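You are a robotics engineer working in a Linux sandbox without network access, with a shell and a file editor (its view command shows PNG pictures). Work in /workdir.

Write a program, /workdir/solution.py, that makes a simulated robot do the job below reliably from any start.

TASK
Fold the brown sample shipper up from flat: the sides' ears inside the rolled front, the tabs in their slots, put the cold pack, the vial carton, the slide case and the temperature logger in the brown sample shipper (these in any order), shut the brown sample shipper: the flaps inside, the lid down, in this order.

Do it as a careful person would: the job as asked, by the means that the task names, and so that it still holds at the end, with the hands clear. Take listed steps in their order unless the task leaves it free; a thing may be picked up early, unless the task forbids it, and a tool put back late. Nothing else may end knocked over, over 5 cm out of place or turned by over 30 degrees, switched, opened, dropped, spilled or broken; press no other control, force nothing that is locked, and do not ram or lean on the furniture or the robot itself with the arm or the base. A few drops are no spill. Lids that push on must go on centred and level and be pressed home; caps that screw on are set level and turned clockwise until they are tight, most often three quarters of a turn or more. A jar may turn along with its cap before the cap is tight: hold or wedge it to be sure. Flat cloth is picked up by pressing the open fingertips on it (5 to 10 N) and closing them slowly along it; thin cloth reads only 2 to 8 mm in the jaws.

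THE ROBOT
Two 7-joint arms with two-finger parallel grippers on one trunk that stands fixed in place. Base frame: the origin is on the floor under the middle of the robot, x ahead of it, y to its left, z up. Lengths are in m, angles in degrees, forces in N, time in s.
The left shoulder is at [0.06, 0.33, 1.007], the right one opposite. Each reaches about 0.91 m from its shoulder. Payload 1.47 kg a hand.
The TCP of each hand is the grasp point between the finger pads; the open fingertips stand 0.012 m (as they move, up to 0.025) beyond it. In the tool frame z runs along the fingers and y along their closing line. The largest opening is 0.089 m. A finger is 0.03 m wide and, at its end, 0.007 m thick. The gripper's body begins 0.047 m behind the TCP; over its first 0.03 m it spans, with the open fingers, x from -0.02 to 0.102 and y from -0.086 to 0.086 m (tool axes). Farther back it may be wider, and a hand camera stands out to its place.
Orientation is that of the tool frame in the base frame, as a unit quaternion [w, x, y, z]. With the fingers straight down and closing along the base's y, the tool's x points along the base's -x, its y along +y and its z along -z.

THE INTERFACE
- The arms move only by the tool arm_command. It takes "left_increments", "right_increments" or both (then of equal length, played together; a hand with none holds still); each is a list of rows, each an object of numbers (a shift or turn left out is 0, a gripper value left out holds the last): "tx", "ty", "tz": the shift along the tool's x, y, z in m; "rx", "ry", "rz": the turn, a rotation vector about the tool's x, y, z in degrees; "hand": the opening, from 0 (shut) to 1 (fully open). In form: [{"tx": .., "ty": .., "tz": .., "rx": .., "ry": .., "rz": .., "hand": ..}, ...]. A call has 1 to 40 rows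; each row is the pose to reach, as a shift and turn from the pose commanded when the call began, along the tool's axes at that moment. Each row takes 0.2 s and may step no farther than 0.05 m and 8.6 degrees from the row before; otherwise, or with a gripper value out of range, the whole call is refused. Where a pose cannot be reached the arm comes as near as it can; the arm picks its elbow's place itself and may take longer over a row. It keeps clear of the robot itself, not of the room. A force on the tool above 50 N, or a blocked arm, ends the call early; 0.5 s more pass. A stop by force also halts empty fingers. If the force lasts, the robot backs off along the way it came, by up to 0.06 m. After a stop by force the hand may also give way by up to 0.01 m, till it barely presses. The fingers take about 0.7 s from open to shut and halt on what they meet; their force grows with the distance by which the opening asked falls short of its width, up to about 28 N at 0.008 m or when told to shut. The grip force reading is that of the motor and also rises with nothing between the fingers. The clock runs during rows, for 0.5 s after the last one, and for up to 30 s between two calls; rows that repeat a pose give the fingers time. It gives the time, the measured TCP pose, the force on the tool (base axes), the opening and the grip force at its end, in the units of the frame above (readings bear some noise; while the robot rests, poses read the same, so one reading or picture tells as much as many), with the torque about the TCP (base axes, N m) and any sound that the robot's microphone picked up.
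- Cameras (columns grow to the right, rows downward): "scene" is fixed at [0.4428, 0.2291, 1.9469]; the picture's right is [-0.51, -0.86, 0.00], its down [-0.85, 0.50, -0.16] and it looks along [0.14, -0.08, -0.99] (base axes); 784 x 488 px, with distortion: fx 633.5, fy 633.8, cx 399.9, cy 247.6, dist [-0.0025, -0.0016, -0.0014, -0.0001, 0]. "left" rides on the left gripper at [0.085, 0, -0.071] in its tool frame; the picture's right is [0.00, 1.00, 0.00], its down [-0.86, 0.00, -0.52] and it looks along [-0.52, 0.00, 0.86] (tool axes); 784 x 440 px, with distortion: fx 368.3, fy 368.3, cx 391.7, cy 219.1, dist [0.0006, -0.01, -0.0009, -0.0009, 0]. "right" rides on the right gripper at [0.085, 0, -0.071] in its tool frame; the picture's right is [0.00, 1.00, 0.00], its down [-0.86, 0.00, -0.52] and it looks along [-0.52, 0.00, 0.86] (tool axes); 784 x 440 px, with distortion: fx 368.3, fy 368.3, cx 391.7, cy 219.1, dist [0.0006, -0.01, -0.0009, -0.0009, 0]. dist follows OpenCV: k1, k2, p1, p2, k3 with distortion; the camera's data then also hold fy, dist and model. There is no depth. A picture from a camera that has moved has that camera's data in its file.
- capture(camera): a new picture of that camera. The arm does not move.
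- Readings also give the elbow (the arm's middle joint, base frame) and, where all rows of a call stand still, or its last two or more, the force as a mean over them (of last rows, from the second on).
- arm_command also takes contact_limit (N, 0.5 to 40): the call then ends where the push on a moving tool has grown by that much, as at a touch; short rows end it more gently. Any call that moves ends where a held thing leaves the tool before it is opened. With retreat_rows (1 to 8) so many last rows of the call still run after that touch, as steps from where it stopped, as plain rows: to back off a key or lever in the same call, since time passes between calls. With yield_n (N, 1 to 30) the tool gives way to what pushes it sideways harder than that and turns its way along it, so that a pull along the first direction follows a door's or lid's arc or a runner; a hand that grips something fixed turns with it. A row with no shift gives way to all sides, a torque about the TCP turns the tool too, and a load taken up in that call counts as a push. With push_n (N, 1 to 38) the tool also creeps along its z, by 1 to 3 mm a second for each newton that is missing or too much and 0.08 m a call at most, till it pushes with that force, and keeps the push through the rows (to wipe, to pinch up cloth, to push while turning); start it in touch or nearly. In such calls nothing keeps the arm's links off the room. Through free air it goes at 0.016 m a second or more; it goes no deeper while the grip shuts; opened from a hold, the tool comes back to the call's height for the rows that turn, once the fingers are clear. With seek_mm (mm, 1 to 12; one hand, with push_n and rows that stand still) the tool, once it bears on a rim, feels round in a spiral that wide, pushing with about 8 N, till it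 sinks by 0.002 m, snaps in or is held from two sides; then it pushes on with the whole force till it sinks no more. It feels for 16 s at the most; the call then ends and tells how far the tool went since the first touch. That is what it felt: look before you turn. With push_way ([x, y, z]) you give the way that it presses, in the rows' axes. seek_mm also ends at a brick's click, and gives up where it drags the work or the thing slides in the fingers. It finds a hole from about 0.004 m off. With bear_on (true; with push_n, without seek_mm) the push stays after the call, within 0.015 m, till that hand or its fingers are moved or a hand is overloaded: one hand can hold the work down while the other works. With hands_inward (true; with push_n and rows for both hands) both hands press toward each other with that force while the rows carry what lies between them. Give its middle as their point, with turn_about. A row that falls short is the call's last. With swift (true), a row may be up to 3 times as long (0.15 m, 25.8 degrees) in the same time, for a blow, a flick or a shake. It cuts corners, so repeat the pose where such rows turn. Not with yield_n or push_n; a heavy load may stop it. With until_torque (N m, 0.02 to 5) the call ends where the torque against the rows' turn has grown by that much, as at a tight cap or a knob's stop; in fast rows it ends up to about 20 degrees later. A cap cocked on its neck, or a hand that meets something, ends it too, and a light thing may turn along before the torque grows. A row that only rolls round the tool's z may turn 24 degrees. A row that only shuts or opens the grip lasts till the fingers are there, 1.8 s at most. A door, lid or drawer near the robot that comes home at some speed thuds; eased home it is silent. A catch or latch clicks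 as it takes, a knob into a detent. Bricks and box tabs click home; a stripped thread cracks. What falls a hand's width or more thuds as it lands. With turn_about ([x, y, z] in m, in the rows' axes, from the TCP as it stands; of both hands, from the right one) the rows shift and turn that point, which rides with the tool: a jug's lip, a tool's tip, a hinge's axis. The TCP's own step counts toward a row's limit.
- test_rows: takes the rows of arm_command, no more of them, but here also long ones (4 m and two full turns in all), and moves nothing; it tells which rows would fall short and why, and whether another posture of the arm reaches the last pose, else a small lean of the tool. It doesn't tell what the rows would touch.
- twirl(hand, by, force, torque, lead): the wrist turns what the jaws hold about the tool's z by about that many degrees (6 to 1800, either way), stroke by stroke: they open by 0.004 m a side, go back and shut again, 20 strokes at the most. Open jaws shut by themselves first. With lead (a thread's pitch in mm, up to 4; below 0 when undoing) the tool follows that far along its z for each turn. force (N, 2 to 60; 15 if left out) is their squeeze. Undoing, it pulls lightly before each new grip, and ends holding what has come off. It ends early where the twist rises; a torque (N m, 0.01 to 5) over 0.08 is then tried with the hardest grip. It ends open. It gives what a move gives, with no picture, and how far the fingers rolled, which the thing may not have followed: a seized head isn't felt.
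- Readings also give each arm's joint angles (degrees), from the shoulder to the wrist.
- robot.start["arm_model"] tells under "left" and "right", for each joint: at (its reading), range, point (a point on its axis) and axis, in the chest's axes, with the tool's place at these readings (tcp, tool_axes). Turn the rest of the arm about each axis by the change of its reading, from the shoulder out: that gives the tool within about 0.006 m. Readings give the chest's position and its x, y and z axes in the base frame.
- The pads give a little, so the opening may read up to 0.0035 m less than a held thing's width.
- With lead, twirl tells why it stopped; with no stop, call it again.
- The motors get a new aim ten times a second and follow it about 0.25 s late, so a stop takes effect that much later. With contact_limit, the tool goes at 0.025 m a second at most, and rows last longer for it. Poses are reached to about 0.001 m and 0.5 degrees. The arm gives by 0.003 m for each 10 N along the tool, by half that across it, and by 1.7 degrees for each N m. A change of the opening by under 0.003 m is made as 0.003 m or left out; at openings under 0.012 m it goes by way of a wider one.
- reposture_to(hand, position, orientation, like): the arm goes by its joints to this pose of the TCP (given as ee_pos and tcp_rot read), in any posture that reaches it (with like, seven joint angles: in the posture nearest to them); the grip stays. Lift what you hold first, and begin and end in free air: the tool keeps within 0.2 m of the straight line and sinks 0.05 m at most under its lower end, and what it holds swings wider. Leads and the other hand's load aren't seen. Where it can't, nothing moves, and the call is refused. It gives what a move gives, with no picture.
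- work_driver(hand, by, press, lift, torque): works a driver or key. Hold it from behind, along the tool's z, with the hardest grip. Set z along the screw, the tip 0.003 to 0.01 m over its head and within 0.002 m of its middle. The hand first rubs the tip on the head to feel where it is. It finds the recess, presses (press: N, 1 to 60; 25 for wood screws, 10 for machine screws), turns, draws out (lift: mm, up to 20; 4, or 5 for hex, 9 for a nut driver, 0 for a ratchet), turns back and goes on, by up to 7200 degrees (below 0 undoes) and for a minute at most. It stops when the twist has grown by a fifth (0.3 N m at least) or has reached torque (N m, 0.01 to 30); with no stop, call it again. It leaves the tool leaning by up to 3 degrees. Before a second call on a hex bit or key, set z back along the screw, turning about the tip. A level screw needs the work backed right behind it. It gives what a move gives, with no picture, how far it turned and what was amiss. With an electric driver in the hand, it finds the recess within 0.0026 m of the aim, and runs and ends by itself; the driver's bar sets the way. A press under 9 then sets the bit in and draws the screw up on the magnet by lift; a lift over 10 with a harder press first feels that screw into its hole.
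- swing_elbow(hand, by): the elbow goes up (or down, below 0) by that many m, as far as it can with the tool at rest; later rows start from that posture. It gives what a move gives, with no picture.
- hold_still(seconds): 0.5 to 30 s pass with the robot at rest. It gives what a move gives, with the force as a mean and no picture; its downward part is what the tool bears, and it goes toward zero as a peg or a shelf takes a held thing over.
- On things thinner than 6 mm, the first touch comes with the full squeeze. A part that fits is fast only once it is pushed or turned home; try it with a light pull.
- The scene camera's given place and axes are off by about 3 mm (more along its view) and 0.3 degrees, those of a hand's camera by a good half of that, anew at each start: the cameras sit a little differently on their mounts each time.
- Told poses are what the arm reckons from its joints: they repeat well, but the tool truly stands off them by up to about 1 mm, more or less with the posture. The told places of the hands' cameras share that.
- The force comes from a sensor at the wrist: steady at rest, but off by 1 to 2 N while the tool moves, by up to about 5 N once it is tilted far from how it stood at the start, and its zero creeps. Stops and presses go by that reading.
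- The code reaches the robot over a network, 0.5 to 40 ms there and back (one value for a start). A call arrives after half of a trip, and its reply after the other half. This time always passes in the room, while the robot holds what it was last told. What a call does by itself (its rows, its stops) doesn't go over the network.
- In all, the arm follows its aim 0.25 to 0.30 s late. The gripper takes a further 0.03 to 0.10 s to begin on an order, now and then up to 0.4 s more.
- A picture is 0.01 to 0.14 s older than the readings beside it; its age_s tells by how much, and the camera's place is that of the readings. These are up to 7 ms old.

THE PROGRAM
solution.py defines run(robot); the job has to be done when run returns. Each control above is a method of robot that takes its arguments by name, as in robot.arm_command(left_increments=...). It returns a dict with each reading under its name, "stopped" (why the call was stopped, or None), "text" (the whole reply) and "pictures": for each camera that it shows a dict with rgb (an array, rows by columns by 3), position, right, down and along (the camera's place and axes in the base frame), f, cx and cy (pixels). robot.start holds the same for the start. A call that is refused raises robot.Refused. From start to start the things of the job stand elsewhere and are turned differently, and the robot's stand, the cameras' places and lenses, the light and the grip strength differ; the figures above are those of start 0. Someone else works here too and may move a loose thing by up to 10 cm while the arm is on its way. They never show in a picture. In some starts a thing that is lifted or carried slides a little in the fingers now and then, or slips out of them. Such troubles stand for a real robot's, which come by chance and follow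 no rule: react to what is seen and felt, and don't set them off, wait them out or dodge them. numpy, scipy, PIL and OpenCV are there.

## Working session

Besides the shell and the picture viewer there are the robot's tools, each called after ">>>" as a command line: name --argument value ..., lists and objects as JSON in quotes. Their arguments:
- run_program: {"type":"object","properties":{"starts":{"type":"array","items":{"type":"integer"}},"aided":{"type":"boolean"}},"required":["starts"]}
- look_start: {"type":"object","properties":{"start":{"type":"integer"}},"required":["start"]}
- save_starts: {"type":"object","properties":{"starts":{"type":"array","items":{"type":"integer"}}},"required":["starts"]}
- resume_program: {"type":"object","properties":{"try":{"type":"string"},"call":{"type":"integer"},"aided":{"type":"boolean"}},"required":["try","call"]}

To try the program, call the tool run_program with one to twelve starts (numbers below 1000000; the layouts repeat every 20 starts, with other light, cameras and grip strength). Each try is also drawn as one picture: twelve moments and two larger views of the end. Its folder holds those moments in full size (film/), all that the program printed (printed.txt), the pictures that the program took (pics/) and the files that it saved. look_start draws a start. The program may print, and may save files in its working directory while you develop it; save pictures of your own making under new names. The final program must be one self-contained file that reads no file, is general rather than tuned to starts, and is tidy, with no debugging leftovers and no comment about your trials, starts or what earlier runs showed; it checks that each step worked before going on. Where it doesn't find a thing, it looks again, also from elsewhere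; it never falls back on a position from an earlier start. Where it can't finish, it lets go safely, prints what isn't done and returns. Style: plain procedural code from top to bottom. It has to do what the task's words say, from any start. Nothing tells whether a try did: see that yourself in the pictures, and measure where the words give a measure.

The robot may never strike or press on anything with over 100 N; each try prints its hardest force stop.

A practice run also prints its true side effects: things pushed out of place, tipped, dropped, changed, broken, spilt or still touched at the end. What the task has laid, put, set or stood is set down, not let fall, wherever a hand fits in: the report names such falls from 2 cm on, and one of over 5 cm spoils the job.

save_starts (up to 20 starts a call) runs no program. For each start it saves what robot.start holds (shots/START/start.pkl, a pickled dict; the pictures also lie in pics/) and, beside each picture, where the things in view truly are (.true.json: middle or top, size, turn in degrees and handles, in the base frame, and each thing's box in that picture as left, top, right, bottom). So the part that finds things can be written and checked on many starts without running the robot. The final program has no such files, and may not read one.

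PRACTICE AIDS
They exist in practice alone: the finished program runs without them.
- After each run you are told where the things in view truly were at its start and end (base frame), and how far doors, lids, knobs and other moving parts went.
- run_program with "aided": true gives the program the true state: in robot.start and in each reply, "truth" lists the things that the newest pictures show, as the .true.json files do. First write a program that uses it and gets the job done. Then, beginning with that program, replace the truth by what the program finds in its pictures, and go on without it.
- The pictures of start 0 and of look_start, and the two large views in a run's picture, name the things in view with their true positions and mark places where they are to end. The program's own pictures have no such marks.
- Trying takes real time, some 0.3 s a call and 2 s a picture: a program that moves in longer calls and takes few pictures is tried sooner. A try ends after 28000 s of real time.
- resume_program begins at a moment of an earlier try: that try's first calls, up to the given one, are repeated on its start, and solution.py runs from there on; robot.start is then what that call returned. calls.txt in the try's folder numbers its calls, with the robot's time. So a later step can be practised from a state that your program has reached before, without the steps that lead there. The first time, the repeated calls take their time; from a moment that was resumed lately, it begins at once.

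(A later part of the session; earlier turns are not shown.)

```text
truly, at the end (base frame, m): brown sample shipper middle [0.467, -0.109, 0.851], turned -1.0 degrees; brown sample shipper inside top [0.467, -0.107, 0.853], turned -1.0 degrees; thumb nut middle [0.401, -0.403, 0.876], turned -90.0 degrees; purple vial middle [0.401, -0.445, 0.876], turned -90.0 degrees; brown sample shipper wall top middle [0.465, -0.197, 0.896], turned to 91.5 degrees (shut 90.0, open 0.0); red vial middle [0.443, -0.445, 0.876], turned -90.0 degrees; brown sample shipper left front ear middle [0.417, -0.196, 0.874], turned to 89.6 degrees (shut 90.0, open 0.0); thumb nut middle [0.485, -0.403, 0.876], turned -90.0 degrees; brown sample shipper front wall middle [0.465, -0.201, 0.874], turned to 89.4 degrees (shut 90.0, open 0.0); yellow vial middle [0.485, -0.445, 0.876], turned -90.0 degrees; blue vial middle [0.443, -0.487, 0.876], turned -90.0 degrees; thermometer middle [0.569, -0.403, 0.904], turned -90.0 degrees; brown sample shipper inner wall middle [0.465, -0.194, 0.874], turned to 87.6 degrees (shut 90.0, open 0.0); brown sample shipper lid flap middle [0.466, -0.187, 0.873], turned to 100.8 degrees (shut 90.0, open 0.0); vial holder middle [0.485, -0.445, 0.888], turned -90.0 degrees; green vial middle [0.527, -0.445, 0.876], turned -90.0 degrees
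truly, parts that move: brown sample shipper inner wall turns from 90 (shut) to 0 (open) degrees: 0 at the start, 0 to 138.7 on the way, 87.6 at the end; brown sample shipper wall top turns from 90 (shut) to 0 (open) degrees: 0 at the start, 0 to 93.9 on the way, 91.5 at the end; brown sample shipper left side turns from 90 (shut) to 0 (open) degrees: 0 at the start, 0 to 140.5 on the way, 89.3 at the end; brown sample shipper front wall turns from 90 (shut) to 0 (open) degrees: -0 at the start, -0.1 to 90.8 on the way, 89.4 at the end; brown sample shipper left back ear turns from 90 (shut) to 0 (open) degrees: 0 at the start, -12.7 to 162.1 on the way, 91 at the end; brown sample shipper left front ear turns from 90 (shut) to 0 (open) degrees: -0 at the start, -12.8 to 162.2 on the way, 89.6 at the end; brown sample shipper back wall turns from 90 (shut) to 0 (open) degrees: -0 at the start, -1.9 to 6.1 on the way, 6.1 at the end; brown sample shipper right front ear turns from 90 (shut) to 0 (open) degrees: -0 at the start, -0.6 to 160.4 on the way, 89.6 at the end
The shipper is folded, loaded and shut.

start 456: the program ran to its end; ended at 804 s after 546 calls; force stops 0; side effects: none; picture: runs/081_start456/film.png
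truly, at the start (base frame, m): brown sample shipper middle [0.471, 0.171, 0.851], turned -19.0 degrees; cold pack middle [0.423, -0.175, 0.858], turned -69.0 degrees; brown sample shipper inside top [0.471, 0.172, 0.853], turned -19.0 degrees; vial carton middle [0.379, -0.051, 0.861], turned -177.0 degrees; slide case middle [0.525, -0.076, 0.858], turned -90.0 degrees; temperature logger middle [0.632, -0.096, 0.858], turned 160.0 degrees; brown sample shipper inner wall middle [0.418, 0.014, 0.851], turned to 0.0 degrees (shut 90.0, open 0.0); brown sample shipper wall top middle [0.426, 0.038, 0.851], turned to 0.0 degrees (shut 90.0, open 0.0); brown sample shipper left side middle [0.377, 0.202, 0.851], turned to 0.0 degrees (shut 90.0, open 0.0); brown sample shipper front wall middle [0.434, 0.062, 0.851], turned to -0.0 degrees (shut 90.0, open 0.0); brown sample shipper left back ear middle [0.413, 0.31, 0.851], turned to 0.0 degrees (shut 90.0, open 0.0); brown sample shipper back wall middle [0.507, 0.279, 0.851], turned to -0.0 degrees (shut 90.0, open 0.0); brown sample shipper left front ear middle [0.34, 0.092, 0.851], turned to -0.0 degrees (shut 90.0, open 0.0); brown sample shipper right front ear middle [0.527, 0.028, 0.851], turned to -0.0 degrees (shut 90.0, open 0.0); brown sample shipper right side middle [0.565, 0.139, 0.851], turned to 0.0 degrees (shut 90.0, open 0.0); brown sample shipper right back ear middle [0.601, 0.247, 0.851], turned to 0.0 degrees (shut 90.0, open 0.0)
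truly, at the end (base frame, m): brown sample shipper middle [0.463, -0.105, 0.851], turned -1.0 degrees; brown sample shipper inside top [0.463, -0.104, 0.853], turned -1.0 degrees; thumb nut middle [0.401, -0.453, 0.876], turned -90.0 degrees; brown sample shipper wall top middle [0.461, -0.194, 0.896], turned to 91.6 degrees (shut 90.0, open 0.0); brown sample shipper left front ear middle [0.413, -0.193, 0.874], turned to 89.6 degrees (shut 90.0, open 0.0); purple vial middle [0.401, -0.495, 0.876], turned -90.0 degrees; brown sample shipper front wall middle [0.461, -0.197, 0.874], turned to 89.4 degrees (shut 90.0, open 0.0); brown sample shipper inner wall middle [0.461, -0.19, 0.874], turned to 87.5 degrees (shut 90.0, open 0.0); thumb nut middle [0.485, -0.453, 0.876], turned -90.0 degrees; brown sample shipper lid flap middle [0.462, -0.183, 0.874], turned to 100.4 degrees (shut 90.0, open 0.0); red vial middle [0.443, -0.495, 0.876], turned -90.0 degrees; thermometer middle [0.569, -0.453, 0.904], turned -90.0 degrees; yellow vial middle [0.485, -0.495, 0.876], turned -90.0 degrees; brown sample shipper left side middle [0.386, -0.104, 0.874], turned to 89.3 degrees (shut 90.0, open 0.0); brown sample shipper left lid wing middle [0.39, -0.102, 0.876], turned to 87.5 degrees (shut 90.0, open 0.0); blue vial middle [0.443, -0.537, 0.876], turned -90.0 degrees
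truly, parts that move: brown sample shipper inner wall turns from 90 (shut) to 0 (open) degrees: 0 at the start, 0 to 139.2 on the way, 87.5 at the end; brown sample shipper wall top turns from 90 (shut) to 0 (open) degrees: 0 at the start, -0.2 to 93.9 on the way, 91.6 at the end; brown sample shipper left side turns from 90 (shut) to 0 (open) degrees: 0 at the start, 0 to 140.6 on the way, 89.3 at the end; brown sample shipper front wall turns from 90 (shut) to 0 (open) degrees: -0 at the start, -0.1 to 90.8 on the way, 89.4 at the end; brown sample shipper left back ear turns from 90 (shut) to 0 (open) degrees: 0 at the start, -12.8 to 163.9 on the way, 91.7 at the end; brown sample shipper back wall turns from 90 (shut) to 0 (open) degrees: -0 at the start, -2 to 6.3 on the way, 6.3 at the end; brown sample shipper left front ear turns from 90 (shut) to 0 (open) degrees: -0 at the start, -12.8 to 162.4 on the way, 89.6 at the end; brown sample shipper right front ear turns from 90 (shut) to 0 (open) degrees: -0 at the start, -0.7 to 158.4 on the way, 89.6 at the end
The shipper is folded, loaded and shut.

start 457: the program ran to its end; ended at 804 s after 551 calls; force stops 0; side effects: none; picture: runs/081_start457/film.png
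truly, at the start (base frame, m): brown sample shipper middle [0.489, 0.071, 0.851], turned -25.0 degrees; cold pack middle [0.471, -0.214, 0.858], turned -90.0 degrees; brown sample shipper inside top [0.49, 0.073, 0.853], turned -25.0 degrees; vial carton middle [0.51, -0.134, 0.861], turned -91.0 degrees; slide case middle [0.559, -0.167, 0.858], turned -89.0 degrees; temperature logger middle [0.662, -0.128, 0.858], turned 178.0 degrees; brown sample shipper left side middle [0.399, 0.112, 0.851], turned to 0.0 degrees (shut 90.0, open 0.0); brown sample shipper left front ear middle [0.351, 0.006, 0.851], turned to -0.0 degrees (shut 90.0, open 0.0); brown sample shipper front wall middle [0.442, -0.033, 0.851], turned to -0.0 degrees (shut 90.0, open 0.0); brown sample shipper left back ear middle [0.446, 0.216, 0.851], turned to 0.0 degrees (shut 90.0, open 0.0); brown sample shipper wall top middle [0.431, -0.056, 0.851], turned to -0.0 degrees (shut 90.0, open 0.0); brown sample shipper inner wall middle [0.42, -0.079, 0.851], turned to 0.0 degrees (shut 90.0, open 0.0); brown sample shipper back wall middle [0.537, 0.175, 0.851], turned to 0.0 degrees (shut 90.0, open 0.0); brown sample shipper right side middle [0.579, 0.03, 0.851], turned to 0.0 degrees (shut 90.0, open 0.0); thumb nut middle [0.451, -0.503, 0.876], turned -90.0 degrees; brown sample shipper right front ear middle [0.531, -0.076, 0.852], turned to 0.0 degrees (shut 90.0, open 0.0)
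truly, at the end (base frame, m): brown sample shipper middle [0.479, -0.104, 0.851], turned -3.0 degrees; brown sample shipper inside top [0.479, -0.102, 0.853], turned -3.0 degrees; brown sample shipper left front ear middle [0.427, -0.19, 0.874], turned to 89.6 degrees (shut 90.0, open 0.0); brown sample shipper wall top middle [0.475, -0.192, 0.896], turned to 91.9 degrees (shut 90.0, open 0.0); brown sample shipper front wall middle [0.475, -0.195, 0.874], turned to 89.4 degrees (shut 90.0, open 0.0); brown sample shipper inner wall middle [0.475, -0.188, 0.874], turned to 87.2 degrees (shut 90.0, open 0.0); thumb nut middle [0.451, -0.503, 0.876], turned -90.0 degrees; brown sample shipper left side middle [0.403, -0.1, 0.874], turned to 89.4 degrees (shut 90.0, open 0.0); brown sample shipper left lid wing middle [0.407, -0.098, 0.876], turned to 87.5 degrees (shut 90.0, open 0.0); purple vial middle [0.451, -0.545, 0.876], turned -90.0 degrees; brown sample shipper lid middle [0.479, -0.099, 0.893], turned to 91.6 degrees (shut 90.0, open 0.0); thumb nut middle [0.535, -0.503, 0.876], turned -90.0 degrees; red vial middle [0.493, -0.545, 0.876], turned -90.0 degrees; yellow vial middle [0.535, -0.545, 0.876], turned -90.0 degrees; thermometer middle [0.619, -0.503, 0.904], turned -90.0 degrees; vial holder middle [0.535, -0.545, 0.888], turned -90.0 degrees
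truly, parts that move: brown sample shipper left side turns from 90 (shut) to 0 (open) degrees: 0 at the start, 0 to 140.6 on the way, 89.4 at the end; brown sample shipper left front ear turns from 90 (shut) to 0 (open) degrees: -0 at the start, -12.8 to 161.9 on the way, 89.6 at the end; brown sample shipper front wall turns from 90 (shut) to 0 (open) degrees: -0 at the start, -0.1 to 90.8 on the way, 89.4 at the end; brown sample shipper left back ear turns from 90 (shut) to 0 (open) degrees: 0 at the start, -12.8 to 163.9 on the way, 90.6 at the end; brown sample shipper wall top turns from 90 (shut) to 0 (open) degrees: -0 at the start, -0 to 94.1 on the way, 91.9 at the end; brown sample shipper inner wall turns from 90 (shut) to 0 (open) degrees: 0 at the start, 0 to 139.8 on the way, 87.2 at the end; brown sample shipper back wall turns from 90 (shut) to 0 (open) degrees: 0 at the start, -1.9 to 6.6 on the way, 6.6 at the end; brown sample shipper right side turns from 90 (shut) to 0 (open) degrees: 0 at the start, 0 to 134.9 on the way, 89.3 at the end
The shipper is folded, loaded and shut.

start 458: the program ran to its end; ended at 804 s after 543 calls; force stops 0; side effects: none; picture: runs/081_start458/film.png
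truly, at the start (base frame, m): brown sample shipper middle [0.373, 0.161, 0.851], turned 11.0 degrees; cold pack middle [0.322, -0.082, 0.858], turned -117.0 degrees; brown sample shipper inside top [0.372, 0.162, 0.853], turned 11.0 degrees; vial carton middle [0.406, -0.13, 0.861], turned -76.0 degrees; slide case middle [0.479, -0.101, 0.858], turned -93.0 degrees; temperature logger middle [0.559, -0.108, 0.858], turned 85.0 degrees; brown sample shipper left side middle [0.275, 0.142, 0.851], turned to 0.0 degrees (shut 90.0, open 0.0); brown sample shipper right side middle [0.47, 0.18, 0.851], turned to 0.0 degrees (shut 90.0, open 0.0); brown sample shipper back wall middle [0.351, 0.273, 0.851], turned to -0.0 degrees (shut 90.0, open 0.0); brown sample shipper front wall middle [0.395, 0.049, 0.851], turned to -0.0 degrees (shut 90.0, open 0.0); brown sample shipper left back ear middle [0.254, 0.253, 0.851], turned to 0.0 degrees (shut 90.0, open 0.0); brown sample shipper wall top middle [0.4, 0.023, 0.851], turned to 0.0 degrees (shut 90.0, open 0.0); brown sample shipper left front ear middle [0.298, 0.027, 0.851], turned to -0.0 degrees (shut 90.0, open 0.0); brown sample shipper right back ear middle [0.448, 0.291, 0.851], turned to 0.0 degrees (shut 90.0, open 0.0); brown sample shipper right front ear middle [0.492, 0.065, 0.851], turned to -0.0 degrees (shut 90.0, open 0.0); brown sample shipper inner wall middle [0.404, -0.002, 0.851], turned to 0.0 degrees (shut 90.0, open 0.0)
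truly, at the end (base frame, m): brown sample shipper middle [0.362, -0.106, 0.851], turned -1.0 degrees; brown sample shipper inside top [0.362, -0.104, 0.853], turned -1.0 degrees; brown sample shipper wall top middle [0.36, -0.194, 0.896], turned to 91.2 degrees (shut 90.0, open 0.0); thumb nut middle [0.351, -0.453, 0.876], turned -90.0 degrees; brown sample shipper front wall middle [0.36, -0.198, 0.874], turned to 89.4 degrees (shut 90.0, open 0.0); brown sample shipper left front ear middle [0.312, -0.193, 0.874], turned to 89.6 degrees (shut 90.0, open 0.0); brown sample shipper inner wall middle [0.36, -0.191, 0.874], turned to 87.8 degrees (shut 90.0, open 0.0); brown sample shipper lid flap middle [0.36, -0.184, 0.874], turned to 100.7 degrees (shut 90.0, open 0.0); thumb nut middle [0.435, -0.453, 0.876], turned -90.0 degrees; thermometer middle [0.519, -0.453, 0.904], turned -90.0 degrees; purple vial middle [0.351, -0.495, 0.876], turned -90.0 degrees; red vial middle [0.393, -0.495, 0.876], turned -90.0 degrees; pipette plunger middle [0.64, -0.35, 1.096], slid to -0.0 (shut 0.0, open 0.014); yellow vial middle [0.435, -0.495, 0.876], turned -90.0 degrees; hand pipette middle [0.64, -0.35, 0.985], turned -90.0 degrees; brown sample shipper lid middle [0.362, -0.101, 0.894], turned to 91.0 degrees (shut 90.0, open 0.0)
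truly, parts that move: brown sample shipper left side turns from 90 (shut) to 0 (open) degrees: 0 at the start, 0 to 137.4 on the way, 89.3 at the end; brown sample shipper right side turns from 90 (shut) to 0 (open) degrees: 0 at the start, 0 to 136.3 on the way, 89.3 at the end; brown sample shipper back wall turns from 90 (shut) to 0 (open) degrees: -0 at the start, -1.9 to 90.6 on the way, 90.6 at the end; brown sample shipper front wall turns from 90 (shut) to 0 (open) degrees: -0 at the start, -0.2 to 90.8 on the way, 89.4 at the end; brown sample shipper left back ear turns from 90 (shut) to 0 (open) degrees: 0 at the start, -6.1 to 162.7 on the way, 91.6 at the end; brown sample shipper wall top turns from 90 (shut) to 0 (open) degrees: 0 at the start, 0 to 93.3 on the way, 91.2 at the end; brown sample shipper left front ear turns from 90 (shut) to 0 (open) degrees: -0 at the start, -6.1 to 163.7 on the way, 89.6 at the end; brown sample shipper right back ear turns from 90 (shut) to 0 (open) degrees: 0 at the start, -3.7 to 160.2 on the way, 90.4 at the end
The shipper is folded, loaded and shut.

start 459: the program ran to its end; ended at 820 s after 553 calls; force stops 0; side effects: none; picture: runs/081_start459/film.png
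truly, at the start (base frame, m): brown sample shipper middle [0.465, 0.198, 0.851], turned 0.0 degrees; cold pack middle [0.414, -0.04, 0.858], turned -74.0 degrees; brown sample shipper inside top [0.465, 0.2, 0.853], turned 0.0 degrees; vial carton middle [0.506, -0.083, 0.861], turned -88.0 degrees; slide case middle [0.571, -0.143, 0.858], turned -96.0 degrees; temperature logger middle [0.645, -0.132, 0.858], turned -81.0 degrees; brown sample shipper left side middle [0.366, 0.198, 0.851], turned to -0.0 degrees (shut 90.0, open 0.0); brown sample shipper left front ear middle [0.366, 0.081, 0.851], turned to -0.0 degrees (shut 90.0, open 0.0); brown sample shipper front wall middle [0.465, 0.084, 0.851], turned to -0.0 degrees (shut 90.0, open 0.0); brown sample shipper inner wall middle [0.465, 0.033, 0.851], turned to 0.0 degrees (shut 90.0, open 0.0); brown sample shipper wall top middle [0.465, 0.058, 0.851], turned to 0.0 degrees (shut 90.0, open 0.0); brown sample shipper left back ear middle [0.366, 0.312, 0.851], turned to 0.0 degrees (shut 90.0, open 0.0); thumb nut middle [0.451, -0.453, 0.876], turned -90.0 degrees; brown sample shipper back wall middle [0.465, 0.313, 0.851], turned to -0.0 degrees (shut 90.0, open 0.0); brown sample shipper right side middle [0.564, 0.198, 0.851], turned to 0.0 degrees (shut 90.0, open 0.0); brown sample shipper right front ear middle [0.564, 0.082, 0.851], turned to -0.0 degrees (shut 90.0, open 0.0)
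truly, at the end (base frame, m): brown sample shipper middle [0.453, -0.107, 0.851], turned -1.0 degrees; brown sample shipper inside top [0.453, -0.105, 0.853], turned -1.0 degrees; brown sample shipper wall top middle [0.451, -0.196, 0.896], turned to 92.5 degrees (shut 90.0, open 0.0); brown sample shipper left front ear middle [0.403, -0.195, 0.874], turned to 89.6 degrees (shut 90.0, open 0.0); thumb nut middle [0.451, -0.453, 0.876], turned -90.0 degrees; brown sample shipper front wall middle [0.451, -0.199, 0.874], turned to 89.4 degrees (shut 90.0, open 0.0); brown sample shipper inner wall middle [0.451, -0.192, 0.874], turned to 86.6 degrees (shut 90.0, open 0.0); brown sample shipper lid flap middle [0.452, -0.185, 0.874], turned to 99.2 degrees (shut 90.0, open 0.0); purple vial middle [0.451, -0.495, 0.876], turned -90.0 degrees; brown sample shipper left side middle [0.376, -0.106, 0.874], turned to 89.4 degrees (shut 90.0, open 0.0); brown sample shipper left lid wing middle [0.38, -0.104, 0.877], turned to 87.5 degrees (shut 90.0, open 0.0); red vial middle [0.493, -0.495, 0.876], turned -90.0 degrees; thumb nut middle [0.535, -0.453, 0.876], turned -90.0 degrees; brown sample shipper lid middle [0.453, -0.103, 0.894], turned to 91.1 degrees (shut 90.0, open 0.0); yellow vial middle [0.535, -0.495, 0.876], turned -90.0 degrees; blue vial middle [0.493, -0.537, 0.876], turned -90.0 degrees
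truly, parts that move: brown sample shipper left side turns from 90 (shut) to 0 (open) degrees: -0 at the start, -0.1 to 138.4 on the way, 89.4 at the end; brown sample shipper left front ear turns from 90 (shut) to 0 (open) degrees: -0 at the start, -8.3 to 166.7 on the way, 89.6 at the end; brown sample shipper front wall turns from 90 (shut) to 0 (open) degrees: -0 at the start, -0.1 to 90.7 on the way, 89.4 at the end; brown sample shipper inner wall turns from 90 (shut) to 0 (open) degrees: 0 at the start, 0 to 139.7 on the way, 86.6 at the end; brown sample shipper wall top turns from 90 (shut) to 0 (open) degrees: 0 at the start, -0.1 to 94.7 on the way, 92.5 at the end; brown sample shipper left back ear turns from 90 (shut) to 0 (open) degrees: 0 at the start, -8.3 to 161.6 on the way, 91.6 at the end; brown sample shipper back wall turns from 90 (shut) to 0 (open) degrees: -0 at the start, -1.9 to 90.5 on the way, 90.5 at the end; brown sample shipper right side turns from 90 (shut) to 0 (open) degrees: 0 at the start, 0 to 136.4 on the way, 89.4 at the end
The shipper is folded, loaded and shut.
```

```bash
cd /workdir && python3 endv.py v/e4.png 081_start450,544,-165 081_start451,352,-106 081_start452,393,-104 081_start453,374,-106 081_start454,466,-108 081_start455,467,-109 081_start456,463,-105 081_start457,479,-104 081_start458,362,-106 081_start459,453,-107; for s in runs/081_start45*; do echo $s $(cat $s/printed.txt | tr '\n' '|'); done; cat endv.py | head -50
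```

```text
runs/081_start450 The shipper is folded, loaded and shut.|
runs/081_start451 The shipper is folded, loaded and shut.|
runs/081_start452 The shipper is folded, loaded and shut.|
runs/081_start453 The shipper is folded, loaded and shut.|
runs/081_start454 The shipper is folded, loaded and shut.|
runs/081_start455 The shipper is folded, loaded and shut.|
runs/081_start456 The shipper is folded, loaded and shut.|
runs/081_start457 The shipper is folded, loaded and shut.|
runs/081_start458 The shipper is folded, loaded and shut.|
runs/081_start459 The shipper is folded, loaded and shut.|
import sys, glob, re, json, os, cv2, numpy as np, dev
exec(''.join(open(f).read() for f in ['core.py', 'see.py']))
# for each run: the shipper before shutting (scene camera) and at the end (right and left cameras), cropped around the given place
def crop(f, p, half=130):
    pic = dev.load(f); fr = np.column_stack([pic[k] for k in ('right', 'down', 'along')])
    l = (np.array(p) - np.array(pic['position']) * 1000) @ fr
    c, r, h = pic['f'] * l[0] / l[2] + pic['cx'], pic['f'] * l[1] / l[2] + pic['cy'], pic['f'] * half / l[2]
    M = np.array([[125 / h, 0, 125 - c * 125 / h], [0, 125 / h, 125 - r * 125 / h]])
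    return cv2.warpAffine(pic['rgb'][..., ::-1].copy(), M, (250, 250), flags=cv2.INTER_CUBIC)
tiles = []
for arg in sys.argv[2:]:
    run, x, y = arg.split(','); run = 'runs/' + run; p = (float(x), float(y), 875)
    sc, ri, le = (sorted(glob.glob(run + '/pics/*_%s.png' % c)) for c in ('scene', 'right', 'left'))
    row = [crop(sc[-2], p), crop(ri[-1], p, 150), crop(sc[-1], p)]
    cv2.putText(row[0], run[-3:], (4, 18), 0, 0.6, (0, 0, 255), 2)
    tiles.append(np.hstack(row))
if len(tiles) % 2: tiles.append(np.zeros_like(tiles[0]))
cv2.imwrite(sys.argv[1], np.vstack([np.hstack(tiles[i:i + 2]) for i in range(0, len(tiles), 2)]))
```

View /workdir/v/e4.png

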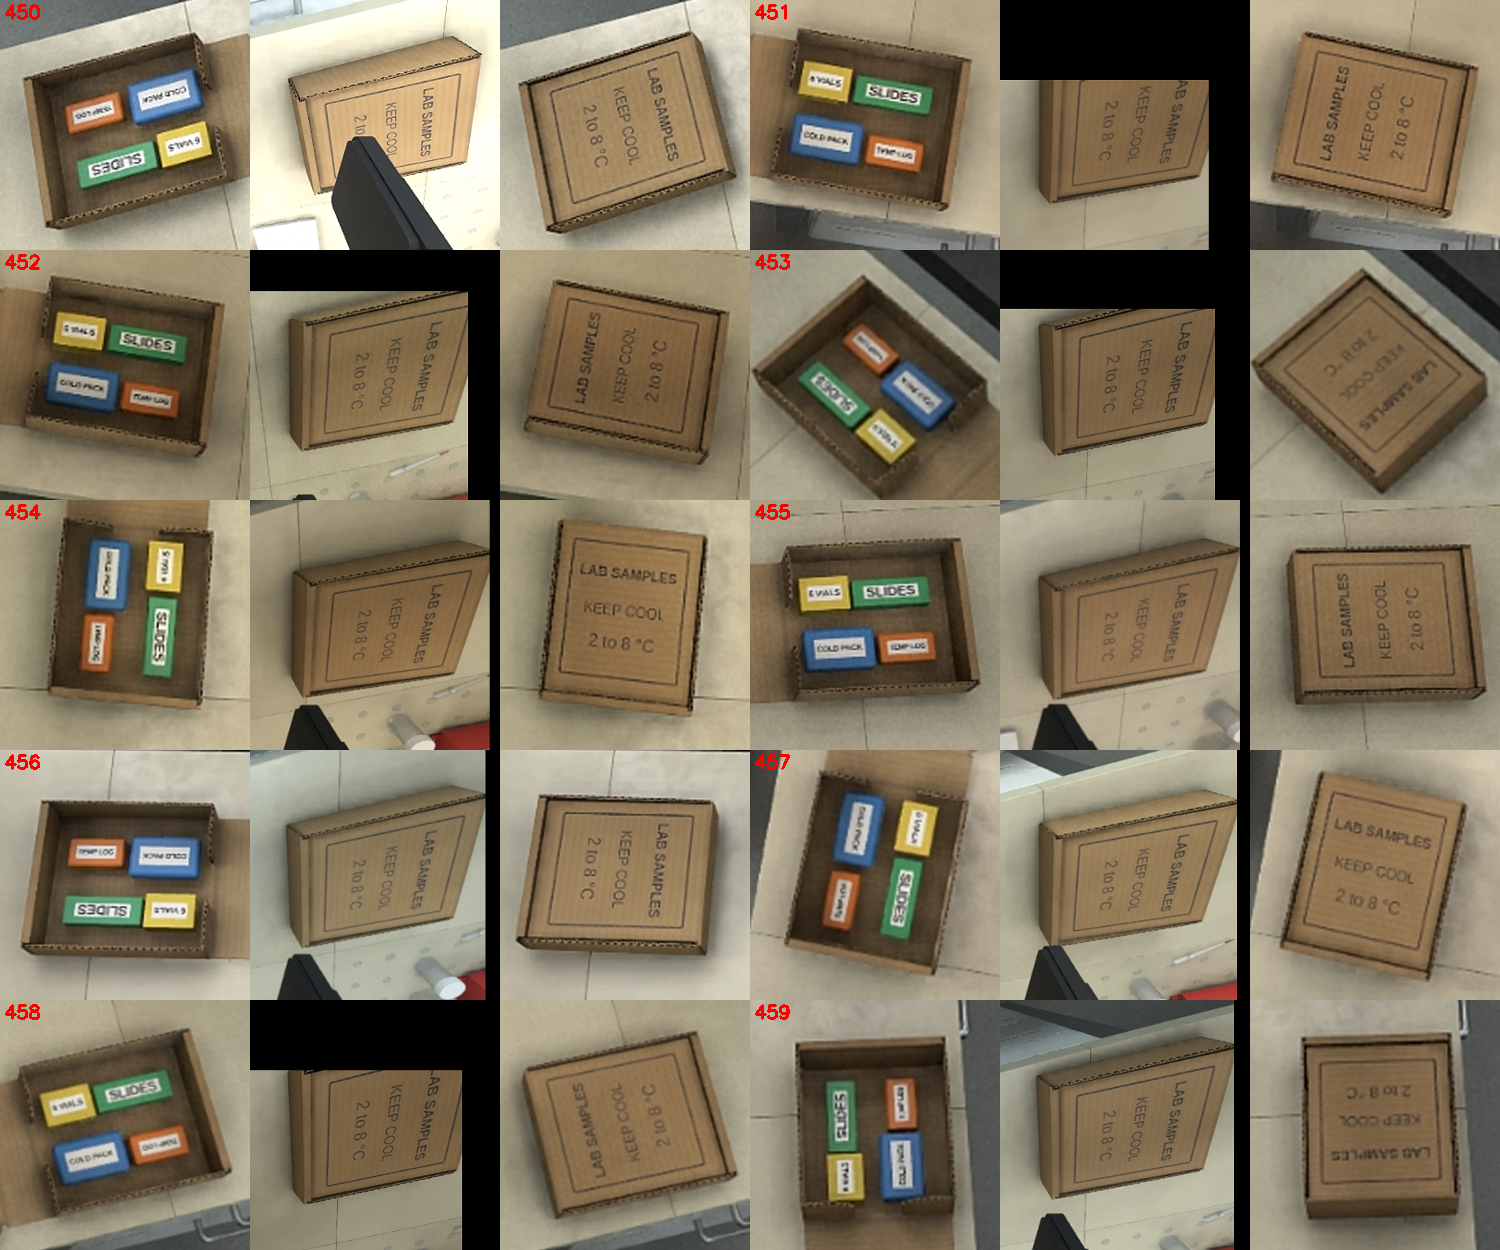

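```bash
cd /workdir; cmp solution.py bak/solution_081.py
```

```text
(no output)
```

>>> run_program --starts '[460,461,462,463,464,465,466,467,468,469]'

```text
start 460: the program ran to its end; ended at 856 s after 577 calls; force stops 0; side effects: none; picture: runs/082_start460/film.png
truly, at the start (base frame, m): brown sample shipper middle [0.583, 0.273, 0.851], turned 0.0 degrees; cold pack middle [0.534, -0.124, 0.858], turned -85.0 degrees; brown sample shipper inside top [0.583, 0.274, 0.853], turned 0.0 degrees; vial carton middle [0.564, -0.013, 0.861], turned 33.0 degrees; slide case middle [0.628, -0.052, 0.858], turned -91.0 degrees; temperature logger middle [0.73, -0.019, 0.858], turned -74.0 degrees; brown sample shipper left front ear middle [0.483, 0.156, 0.851], turned to -0.0 degrees (shut 90.0, open 0.0); brown sample shipper left side middle [0.483, 0.273, 0.851], turned to 0.0 degrees (shut 90.0, open 0.0); brown sample shipper inner wall middle [0.581, 0.107, 0.851], turned to 0.0 degrees (shut 90.0, open 0.0); brown sample shipper front wall middle [0.582, 0.158, 0.851], turned to -0.0 degrees (shut 90.0, open 0.0); brown sample shipper wall top middle [0.582, 0.132, 0.851], turned to 0.0 degrees (shut 90.0, open 0.0); thumb nut middle [0.501, -0.403, 0.876], turned -90.0 degrees; brown sample shipper left back ear middle [0.484, 0.387, 0.851], turned to 0.0 degrees (shut 90.0, open 0.0); thumb nut middle [0.585, -0.403, 0.876], turned -90.0 degrees; purple vial middle [0.501, -0.445, 0.876], turned -90.0 degrees; brown sample shipper back wall middle [0.583, 0.387, 0.851], turned to -0.0 degrees (shut 90.0, open 0.0)
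truly, at the end (base frame, m): brown sample shipper middle [0.548, -0.164, 0.851], turned 1.0 degrees; brown sample shipper inside top [0.548, -0.162, 0.853], turned 1.0 degrees; thumb nut middle [0.501, -0.403, 0.876], turned -90.0 degrees; brown sample shipper left front ear middle [0.501, -0.253, 0.874], turned to 89.6 degrees (shut 90.0, open 0.0); purple vial middle [0.501, -0.445, 0.876], turned -90.0 degrees; brown sample shipper wall top middle [0.55, -0.252, 0.896], turned to 92.2 degrees (shut 90.0, open 0.0); brown sample shipper left side middle [0.471, -0.165, 0.874], turned to 89.4 degrees (shut 90.0, open 0.0); brown sample shipper left lid wing middle [0.475, -0.163, 0.875], turned to 87.6 degrees (shut 90.0, open 0.0); brown sample shipper front wall middle [0.55, -0.256, 0.874], turned to 89.4 degrees (shut 90.0, open 0.0); brown sample shipper inner wall middle [0.549, -0.248, 0.874], turned to 86.9 degrees (shut 90.0, open 0.0); brown sample shipper lid flap middle [0.549, -0.242, 0.872], turned to 99.4 degrees (shut 90.0, open 0.0); red vial middle [0.543, -0.445, 0.876], turned -90.0 degrees; brown sample shipper lid middle [0.548, -0.159, 0.893], turned to 91.8 degrees (shut 90.0, open 0.0); thumb nut middle [0.585, -0.403, 0.876], turned -90.0 degrees; blue vial middle [0.543, -0.487, 0.876], turned -90.0 degrees; yellow vial middle [0.585, -0.445, 0.876], turned -90.0 degrees
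truly, parts that move: brown sample shipper left front ear turns from 90 (shut) to 0 (open) degrees: -0 at the start, -8.9 to 161.8 on the way, 89.6 at the end; brown sample shipper left side turns from 90 (shut) to 0 (open) degrees: 0 at the start, 0 to 138.7 on the way, 89.4 at the end; brown sample shipper inner wall turns from 90 (shut) to 0 (open) degrees: 0 at the start, 0 to 139.8 on the way, 86.9 at the end; brown sample shipper front wall turns from 90 (shut) to 0 (open) degrees: -0 at the start, -0.1 to 90.8 on the way, 89.4 at the end; brown sample shipper wall top turns from 90 (shut) to 0 (open) degrees: 0 at the start, -0.3 to 94.5 on the way, 92.2 at the end; brown sample shipper left back ear turns from 90 (shut) to 0 (open) degrees: 0 at the start, -8.9 to 162.3 on the way, 91.7 at the end; brown sample shipper back wall turns from 90 (shut) to 0 (open) degrees: -0 at the start, -1.9 to 6.2 on the way, 6.2 at the end; brown sample shipper left lid wing turns from 90 (shut) to 0 (open) degrees: 0 at the start, 0 to 103.2 on the way, 87.6 at the end
Trouble: stopped in row 13 (left hand): the held thing left the tool; the commanded pose is now the measured one.
The shipper is folded, loaded and shut.

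start 461: the program ran to its end; ended at 828 s after 560 calls; force stops 0; side effects: none; picture: runs/082_start461/film.png
truly, at the start (base frame, m): brown sample shipper middle [0.572, 0.222, 0.851], turned -2.0 degrees; cold pack middle [0.451, -0.02, 0.858], turned -87.0 degrees; brown sample shipper inside top [0.573, 0.223, 0.853], turned -2.0 degrees; vial carton middle [0.519, -0.029, 0.861], turned -106.0 degrees; slide case middle [0.637, -0.062, 0.858], turned -91.0 degrees; temperature logger middle [0.708, -0.047, 0.858], turned -100.0 degrees; brown sample shipper left side middle [0.473, 0.224, 0.851], turned to 0.0 degrees (shut 90.0, open 0.0); brown sample shipper left front ear middle [0.47, 0.108, 0.851], turned to -0.0 degrees (shut 90.0, open 0.0); brown sample shipper left back ear middle [0.477, 0.338, 0.851], turned to 0.0 degrees (shut 90.0, open 0.0); brown sample shipper front wall middle [0.569, 0.108, 0.851], turned to -0.0 degrees (shut 90.0, open 0.0); brown sample shipper wall top middle [0.569, 0.082, 0.851], turned to 0.0 degrees (shut 90.0, open 0.0); brown sample shipper inner wall middle [0.568, 0.056, 0.851], turned to 0.0 degrees (shut 90.0, open 0.0); brown sample shipper back wall middle [0.576, 0.336, 0.851], turned to -0.0 degrees (shut 90.0, open 0.0); brown sample shipper left lid wing middle [0.489, 0.45, 0.851], turned to 0.0 degrees (shut 90.0, open 0.0); thumb nut middle [0.501, -0.403, 0.876], turned -90.0 degrees; brown sample shipper right side middle [0.672, 0.219, 0.851], turned to 0.0 degrees (shut 90.0, open 0.0)
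truly, at the end (base frame, m): brown sample shipper middle [0.538, -0.165, 0.851], turned -1.0 degrees; brown sample shipper inside top [0.538, -0.163, 0.853], turned -1.0 degrees; brown sample shipper left front ear middle [0.489, -0.252, 0.874], turned to 89.6 degrees (shut 90.0, open 0.0); thumb nut middle [0.501, -0.403, 0.876], turned -90.0 degrees; brown sample shipper wall top middle [0.537, -0.253, 0.896], turned to 91.8 degrees (shut 90.0, open 0.0); purple vial middle [0.501, -0.445, 0.876], turned -90.0 degrees; brown sample shipper left side middle [0.462, -0.163, 0.874], turned to 89.3 degrees (shut 90.0, open 0.0); brown sample shipper left lid wing middle [0.466, -0.161, 0.877], turned to 87.5 degrees (shut 90.0, open 0.0); brown sample shipper front wall middle [0.537, -0.256, 0.874], turned to 89.4 degrees (shut 90.0, open 0.0); brown sample shipper inner wall middle [0.537, -0.249, 0.874], turned to 87.3 degrees (shut 90.0, open 0.0); brown sample shipper lid flap middle [0.537, -0.243, 0.874], turned to 98.0 degrees (shut 90.0, open 0.0); red vial middle [0.543, -0.445, 0.876], turned -90.0 degrees; brown sample shipper lid middle [0.538, -0.16, 0.894], turned to 91.0 degrees (shut 90.0, open 0.0); thumb nut middle [0.585, -0.403, 0.876], turned -90.0 degrees; blue vial middle [0.543, -0.487, 0.876], turned -90.0 degrees; yellow vial middle [0.585, -0.445, 0.876], turned -90.0 degrees
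truly, parts that move: brown sample shipper left side turns from 90 (shut) to 0 (open) degrees: 0 at the start, 0 to 139 on the way, 89.3 at the end; brown sample shipper left front ear turns from 90 (shut) to 0 (open) degrees: -0 at the start, -9.6 to 163.6 on the way, 89.6 at the end; brown sample shipper left back ear turns from 90 (shut) to 0 (open) degrees: 0 at the start, -9.5 to 163.7 on the way, 93.1 at the end; brown sample shipper front wall turns from 90 (shut) to 0 (open) degrees: -0 at the start, -0.2 to 90.8 on the way, 89.4 at the end; brown sample shipper wall top turns from 90 (shut) to 0 (open) degrees: 0 at the start, 0 to 93.9 on the way, 91.8 at the end; brown sample shipper inner wall turns from 90 (shut) to 0 (open) degrees: 0 at the start, 0 to 138 on the way, 87.3 at the end; brown sample shipper back wall turns from 90 (shut) to 0 (open) degrees: -0 at the start, -1.9 to 6.4 on the way, 6.4 at the end; brown sample shipper left lid wing turns from 90 (shut) to 0 (open) degrees: 0 at the start, 0 to 102.6 on the way, 87.5 at the end
The shipper is folded, loaded and shut.

start 462: the program ran to its end; ended at 765 s after 541 calls; force stops 0; side effects: none; picture: runs/082_start462/film.png
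truly, at the start (base frame, m): brown sample shipper middle [0.428, 0.086, 0.851], turned 9.0 degrees; cold pack middle [0.379, -0.2, 0.858], turned -6.0 degrees; brown sample shipper inside top [0.428, 0.088, 0.853], turned 9.0 degrees; vial carton middle [0.47, -0.187, 0.861], turned -91.0 degrees; slide case middle [0.527, -0.188, 0.858], turned -97.0 degrees; temperature logger middle [0.585, -0.1, 0.858], turned -78.0 degrees; brown sample shipper left side middle [0.33, 0.071, 0.851], turned to 0.0 degrees (shut 90.0, open 0.0); brown sample shipper left back ear middle [0.314, 0.184, 0.851], turned to 0.0 degrees (shut 90.0, open 0.0); brown sample shipper back wall middle [0.411, 0.199, 0.851], turned to -0.0 degrees (shut 90.0, open 0.0); brown sample shipper right side middle [0.526, 0.101, 0.851], turned to 0.0 degrees (shut 90.0, open 0.0); brown sample shipper right back ear middle [0.509, 0.213, 0.851], turned to 0.0 degrees (shut 90.0, open 0.0); brown sample shipper front wall middle [0.445, -0.027, 0.851], turned to -0.0 degrees (shut 90.0, open 0.0); brown sample shipper left front ear middle [0.348, -0.044, 0.851], turned to -0.0 degrees (shut 90.0, open 0.0); brown sample shipper lid middle [0.395, 0.307, 0.851], turned to 0.0 degrees (shut 90.0, open 0.0); brown sample shipper left lid wing middle [0.306, 0.297, 0.851], turned to 0.0 degrees (shut 90.0, open 0.0); brown sample shipper wall top middle [0.449, -0.053, 0.851], turned to 0.0 degrees (shut 90.0, open 0.0)
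truly, at the end (base frame, m): brown sample shipper middle [0.419, -0.105, 0.851], turned -2.0 degrees; brown sample shipper inside top [0.419, -0.104, 0.853], turned -2.0 degrees; brown sample shipper wall top middle [0.416, -0.194, 0.896], turned to 92.6 degrees (shut 90.0, open 0.0); brown sample shipper front wall middle [0.416, -0.197, 0.874], turned to 89.4 degrees (shut 90.0, open 0.0); brown sample shipper inner wall middle [0.416, -0.19, 0.874], turned to 86.5 degrees (shut 90.0, open 0.0); brown sample shipper lid flap middle [0.417, -0.183, 0.875], turned to 100.7 degrees (shut 90.0, open 0.0); brown sample shipper lid middle [0.419, -0.101, 0.894], turned to 90.8 degrees (shut 90.0, open 0.0); brown sample shipper left lid wing middle [0.346, -0.101, 0.877], turned to 87.5 degrees (shut 90.0, open 0.0); brown sample shipper left side middle [0.342, -0.103, 0.874], turned to 89.4 degrees (shut 90.0, open 0.0); thumb nut middle [0.401, -0.553, 0.876], turned -90.0 degrees; thumb nut middle [0.485, -0.553, 0.876], turned -90.0 degrees; purple vial middle [0.401, -0.595, 0.876], turned -90.0 degrees; brown sample shipper right lid wing middle [0.492, -0.105, 0.877], turned to 87.5 degrees (shut 90.0, open 0.0); brown sample shipper right side middle [0.495, -0.107, 0.874], turned to 89.4 degrees (shut 90.0, open 0.0); thermometer middle [0.569, -0.553, 0.904], turned -90.0 degrees; red vial middle [0.443, -0.595, 0.876], turned -90.0 degrees
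truly, parts that move: brown sample shipper left side turns from 90 (shut) to 0 (open) degrees: 0 at the start, 0 to 136.5 on the way, 89.4 at the end; brown sample shipper left back ear turns from 90 (shut) to 0 (open) degrees: 0 at the start, -4.3 to 164.7 on the way, 93 at the end; brown sample shipper back wall turns from 90 (shut) to 0 (open) degrees: -0 at the start, -2 to 90.6 on the way, 90.6 at the end; brown sample shipper right side turns from 90 (shut) to 0 (open) degrees: 0 at the start, 0 to 136.2 on the way, 89.4 at the end; brown sample shipper right back ear turns from 90 (shut) to 0 (open) degrees: 0 at the start, -3.5 to 159.8 on the way, 90.6 at the end; brown sample shipper front wall turns from 90 (shut) to 0 (open) degrees: -0 at the start, -0.2 to 90.8 on the way, 89.4 at the end; brown sample shipper left front ear turns from 90 (shut) to 0 (open) degrees: -0 at the start, -4.3 to 162.8 on the way, 89.6 at the end; brown sample shipper lid turns from 90 (shut) to 0 (open) degrees: 0 at the start, -1 to 90.8 on the way, 90.8 at the end
The shipper is folded, loaded and shut.

start 463: the program ran to its end; ended at 831 s after 557 calls; force stops 0; side effects: none; picture: runs/082_start463/film.png
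truly, at the start (base frame, m): brown sample shipper middle [0.475, 0.199, 0.851], turned -21.0 degrees; cold pack middle [0.376, -0.071, 0.858], turned -126.0 degrees; brown sample shipper inside top [0.475, 0.201, 0.853], turned -21.0 degrees; vial carton middle [0.477, -0.073, 0.861], turned -93.0 degrees; slide case middle [0.534, -0.073, 0.858], turned -81.0 degrees; temperature logger middle [0.602, -0.024, 0.858], turned -96.0 degrees; brown sample shipper left front ear middle [0.34, 0.126, 0.851], turned to -0.0 degrees (shut 90.0, open 0.0); brown sample shipper left side middle [0.382, 0.235, 0.851], turned to 0.0 degrees (shut 90.0, open 0.0); brown sample shipper front wall middle [0.434, 0.093, 0.851], turned to -0.0 degrees (shut 90.0, open 0.0); brown sample shipper wall top middle [0.424, 0.069, 0.851], turned to 0.0 degrees (shut 90.0, open 0.0); brown sample shipper inner wall middle [0.415, 0.045, 0.851], turned to 0.0 degrees (shut 90.0, open 0.0); brown sample shipper left back ear middle [0.424, 0.341, 0.851], turned to 0.0 degrees (shut 90.0, open 0.0); brown sample shipper right front ear middle [0.525, 0.055, 0.851], turned to -0.0 degrees (shut 90.0, open 0.0); brown sample shipper right side middle [0.567, 0.164, 0.851], turned to 0.0 degrees (shut 90.0, open 0.0); brown sample shipper back wall middle [0.516, 0.306, 0.851], turned to -0.0 degrees (shut 90.0, open 0.0); used pipette tip middle [0.617, 0.093, 0.853], turned -160.0 degrees
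truly, at the end (base frame, m): brown sample shipper middle [0.467, -0.106, 0.851], turned -2.0 degrees; brown sample shipper inside top [0.467, -0.105, 0.853], turned -2.0 degrees; thumb nut middle [0.401, -0.453, 0.876], turned -90.0 degrees; brown sample shipper wall top middle [0.465, -0.195, 0.896], turned to 91.6 degrees (shut 90.0, open 0.0); brown sample shipper left front ear middle [0.417, -0.193, 0.874], turned to 89.6 degrees (shut 90.0, open 0.0); purple vial middle [0.401, -0.495, 0.876], turned -90.0 degrees; brown sample shipper front wall middle [0.465, -0.198, 0.874], turned to 89.4 degrees (shut 90.0, open 0.0); brown sample shipper inner wall middle [0.465, -0.191, 0.874], turned to 87.5 degrees (shut 90.0, open 0.0); thumb nut middle [0.485, -0.453, 0.876], turned -90.0 degrees; red vial middle [0.443, -0.495, 0.876], turned -90.0 degrees; brown sample shipper lid flap middle [0.465, -0.184, 0.873], turned to 100.8 degrees (shut 90.0, open 0.0); thermometer middle [0.569, -0.453, 0.904], turned -90.0 degrees; yellow vial middle [0.485, -0.495, 0.876], turned -90.0 degrees; brown sample shipper left side middle [0.39, -0.104, 0.874], turned to 89.4 degrees (shut 90.0, open 0.0); brown sample shipper left lid wing middle [0.395, -0.102, 0.876], turned to 87.5 degrees (shut 90.0, open 0.0); blue vial middle [0.443, -0.537, 0.876], turned -90.0 degrees
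truly, parts that move: brown sample shipper left front ear turns from 90 (shut) to 0 (open) degrees: -0 at the start, -12.2 to 164 on the way, 89.6 at the end; brown sample shipper left side turns from 90 (shut) to 0 (open) degrees: 0 at the start, 0 to 140.3 on the way, 89.4 at the end; brown sample shipper front wall turns from 90 (shut) to 0 (open) degrees: -0 at the start, -0.1 to 90.8 on the way, 89.4 at the end; brown sample shipper wall top turns from 90 (shut) to 0 (open) degrees: 0 at the start, 0 to 93.8 on the way, 91.6 at the end; brown sample shipper inner wall turns from 90 (shut) to 0 (open) degrees: 0 at the start, 0 to 137.2 on the way, 87.5 at the end; brown sample shipper left back ear turns from 90 (shut) to 0 (open) degrees: 0 at the start, -12.1 to 161.1 on the way, 91.2 at the end; brown sample shipper right front ear turns from 90 (shut) to 0 (open) degrees: -0 at the start, -3.2 to 159.6 on the way, 89.6 at the end; brown sample shipper right side turns from 90 (shut) to 0 (open) degrees: 0 at the start, 0 to 136 on the way, 89.4 at the end
Trouble: the temperature logger is not in the fingers.
The shipper is folded, loaded and shut.

start 464: the program ran to its end; ended at 844 s after 566 calls; force stops 0; side effects: none; picture: runs/082_start464/film.png
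truly, at the start (base frame, m): brown sample shipper middle [0.608, 0.073, 0.851], turned 18.0 degrees; cold pack middle [0.524, -0.224, 0.858], turned 112.0 degrees; brown sample shipper inside top [0.608, 0.075, 0.853], turned 18.0 degrees; vial carton middle [0.6, -0.172, 0.861], turned -99.0 degrees; slide case middle [0.67, -0.243, 0.858], turned -84.0 degrees; temperature logger middle [0.742, -0.19, 0.858], turned -78.0 degrees; brown sample shipper left back ear middle [0.479, 0.15, 0.851], turned to 0.0 degrees (shut 90.0, open 0.0); brown sample shipper left side middle [0.514, 0.042, 0.851], turned to 0.0 degrees (shut 90.0, open 0.0); brown sample shipper left lid wing middle [0.453, 0.26, 0.851], turned to 0.0 degrees (shut 90.0, open 0.0); brown sample shipper back wall middle [0.573, 0.182, 0.851], turned to -0.0 degrees (shut 90.0, open 0.0); brown sample shipper left front ear middle [0.55, -0.069, 0.851], turned to -0.0 degrees (shut 90.0, open 0.0); brown sample shipper lid middle [0.539, 0.285, 0.851], turned to 0.0 degrees (shut 90.0, open 0.0); brown sample shipper front wall middle [0.644, -0.036, 0.851], turned to -0.0 degrees (shut 90.0, open 0.0); brown sample shipper wall top middle [0.652, -0.06, 0.851], turned to 0.0 degrees (shut 90.0, open 0.0); brown sample shipper right back ear middle [0.667, 0.212, 0.851], turned to 0.0 degrees (shut 90.0, open 0.0); brown sample shipper right side middle [0.703, 0.104, 0.851], turned to 0.0 degrees (shut 90.0, open 0.0)
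truly, at the end (base frame, m): brown sample shipper middle [0.571, -0.165, 0.851], turned 2.0 degrees; brown sample shipper inside top [0.571, -0.163, 0.853], turned 2.0 degrees; brown sample shipper left front ear middle [0.526, -0.255, 0.874], turned to 89.6 degrees (shut 90.0, open 0.0); brown sample shipper left side middle [0.495, -0.168, 0.874], turned to 89.3 degrees (shut 90.0, open 0.0); brown sample shipper left lid wing middle [0.498, -0.165, 0.876], turned to 87.5 degrees (shut 90.0, open 0.0); brown sample shipper wall top middle [0.574, -0.253, 0.896], turned to 91.6 degrees (shut 90.0, open 0.0); brown sample shipper front wall middle [0.574, -0.257, 0.874], turned to 89.4 degrees (shut 90.0, open 0.0); brown sample shipper inner wall middle [0.574, -0.249, 0.874], turned to 87.5 degrees (shut 90.0, open 0.0); brown sample shipper lid flap middle [0.574, -0.243, 0.873], turned to 99.8 degrees (shut 90.0, open 0.0); brown sample shipper lid middle [0.571, -0.16, 0.894], turned to 91.3 degrees (shut 90.0, open 0.0); thumb nut middle [0.551, -0.553, 0.876], turned -90.0 degrees; brown sample shipper back wall middle [0.568, -0.074, 0.874], turned to 90.6 degrees (shut 90.0, open 0.0); brown sample shipper right lid wing middle [0.644, -0.16, 0.876], turned to 87.5 degrees (shut 90.0, open 0.0); brown sample shipper right side middle [0.648, -0.162, 0.874], turned to 89.3 degrees (shut 90.0, open 0.0)
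truly, parts that move: brown sample shipper left back ear turns from 90 (shut) to 0 (open) degrees: 0 at the start, -1.8 to 161.7 on the way, 91.5 at the end; brown sample shipper left side turns from 90 (shut) to 0 (open) degrees: 0 at the start, 0 to 135.2 on the way, 89.3 at the end; brown sample shipper left lid wing turns from 90 (shut) to 0 (open) degrees: 0 at the start, -0.1 to 103.9 on the way, 87.5 at the end; brown sample shipper back wall turns from 90 (shut) to 0 (open) degrees: -0 at the start, -1.8 to 90.6 on the way, 90.6 at the end; brown sample shipper left front ear turns from 90 (shut) to 0 (open) degrees: -0 at the start, -1.8 to 162.2 on the way, 89.6 at the end; brown sample shipper lid turns from 90 (shut) to 0 (open) degrees: 0 at the start, -0.9 to 91.3 on the way, 91.3 at the end; brown sample shipper front wall turns from 90 (shut) to 0 (open) degrees: -0 at the start, -0.1 to 90.8 on the way, 89.4 at the end; brown sample shipper wall top turns from 90 (shut) to 0 (open) degrees: 0 at the start, 0 to 94 on the way, 91.6 at the end
The shipper is folded, loaded and shut.

start 465: the program ran to its end; ended at 834 s after 568 calls; force stops 0; side effects: none; picture: runs/082_start465/film.png
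truly, at the start (base frame, m): brown sample shipper middle [0.552, 0.096, 0.851], turned -19.0 degrees; cold pack middle [0.476, -0.185, 0.858], turned -97.0 degrees; brown sample shipper inside top [0.553, 0.097, 0.853], turned -19.0 degrees; vial carton middle [0.631, -0.115, 0.861], turned -78.0 degrees; slide case middle [0.609, -0.21, 0.858], turned -90.0 degrees; temperature logger middle [0.715, -0.231, 0.858], turned -121.0 degrees; brown sample shipper left side middle [0.458, 0.128, 0.851], turned to 0.0 degrees (shut 90.0, open 0.0); brown sample shipper left front ear middle [0.421, 0.017, 0.851], turned to -0.0 degrees (shut 90.0, open 0.0); brown sample shipper left back ear middle [0.495, 0.235, 0.851], turned to 0.0 degrees (shut 90.0, open 0.0); brown sample shipper front wall middle [0.515, -0.012, 0.851], turned to -0.0 degrees (shut 90.0, open 0.0); brown sample shipper inner wall middle [0.498, -0.061, 0.851], turned to 0.0 degrees (shut 90.0, open 0.0); brown sample shipper wall top middle [0.507, -0.037, 0.851], turned to 0.0 degrees (shut 90.0, open 0.0); brown sample shipper back wall middle [0.589, 0.204, 0.851], turned to -0.0 degrees (shut 90.0, open 0.0); brown sample shipper right side middle [0.646, 0.064, 0.851], turned to 0.0 degrees (shut 90.0, open 0.0); brown sample shipper right front ear middle [0.608, -0.047, 0.851], turned to -0.0 degrees (shut 90.0, open 0.0); brown sample shipper left lid wing middle [0.54, 0.339, 0.851], turned to 0.0 degrees (shut 90.0, open 0.0)
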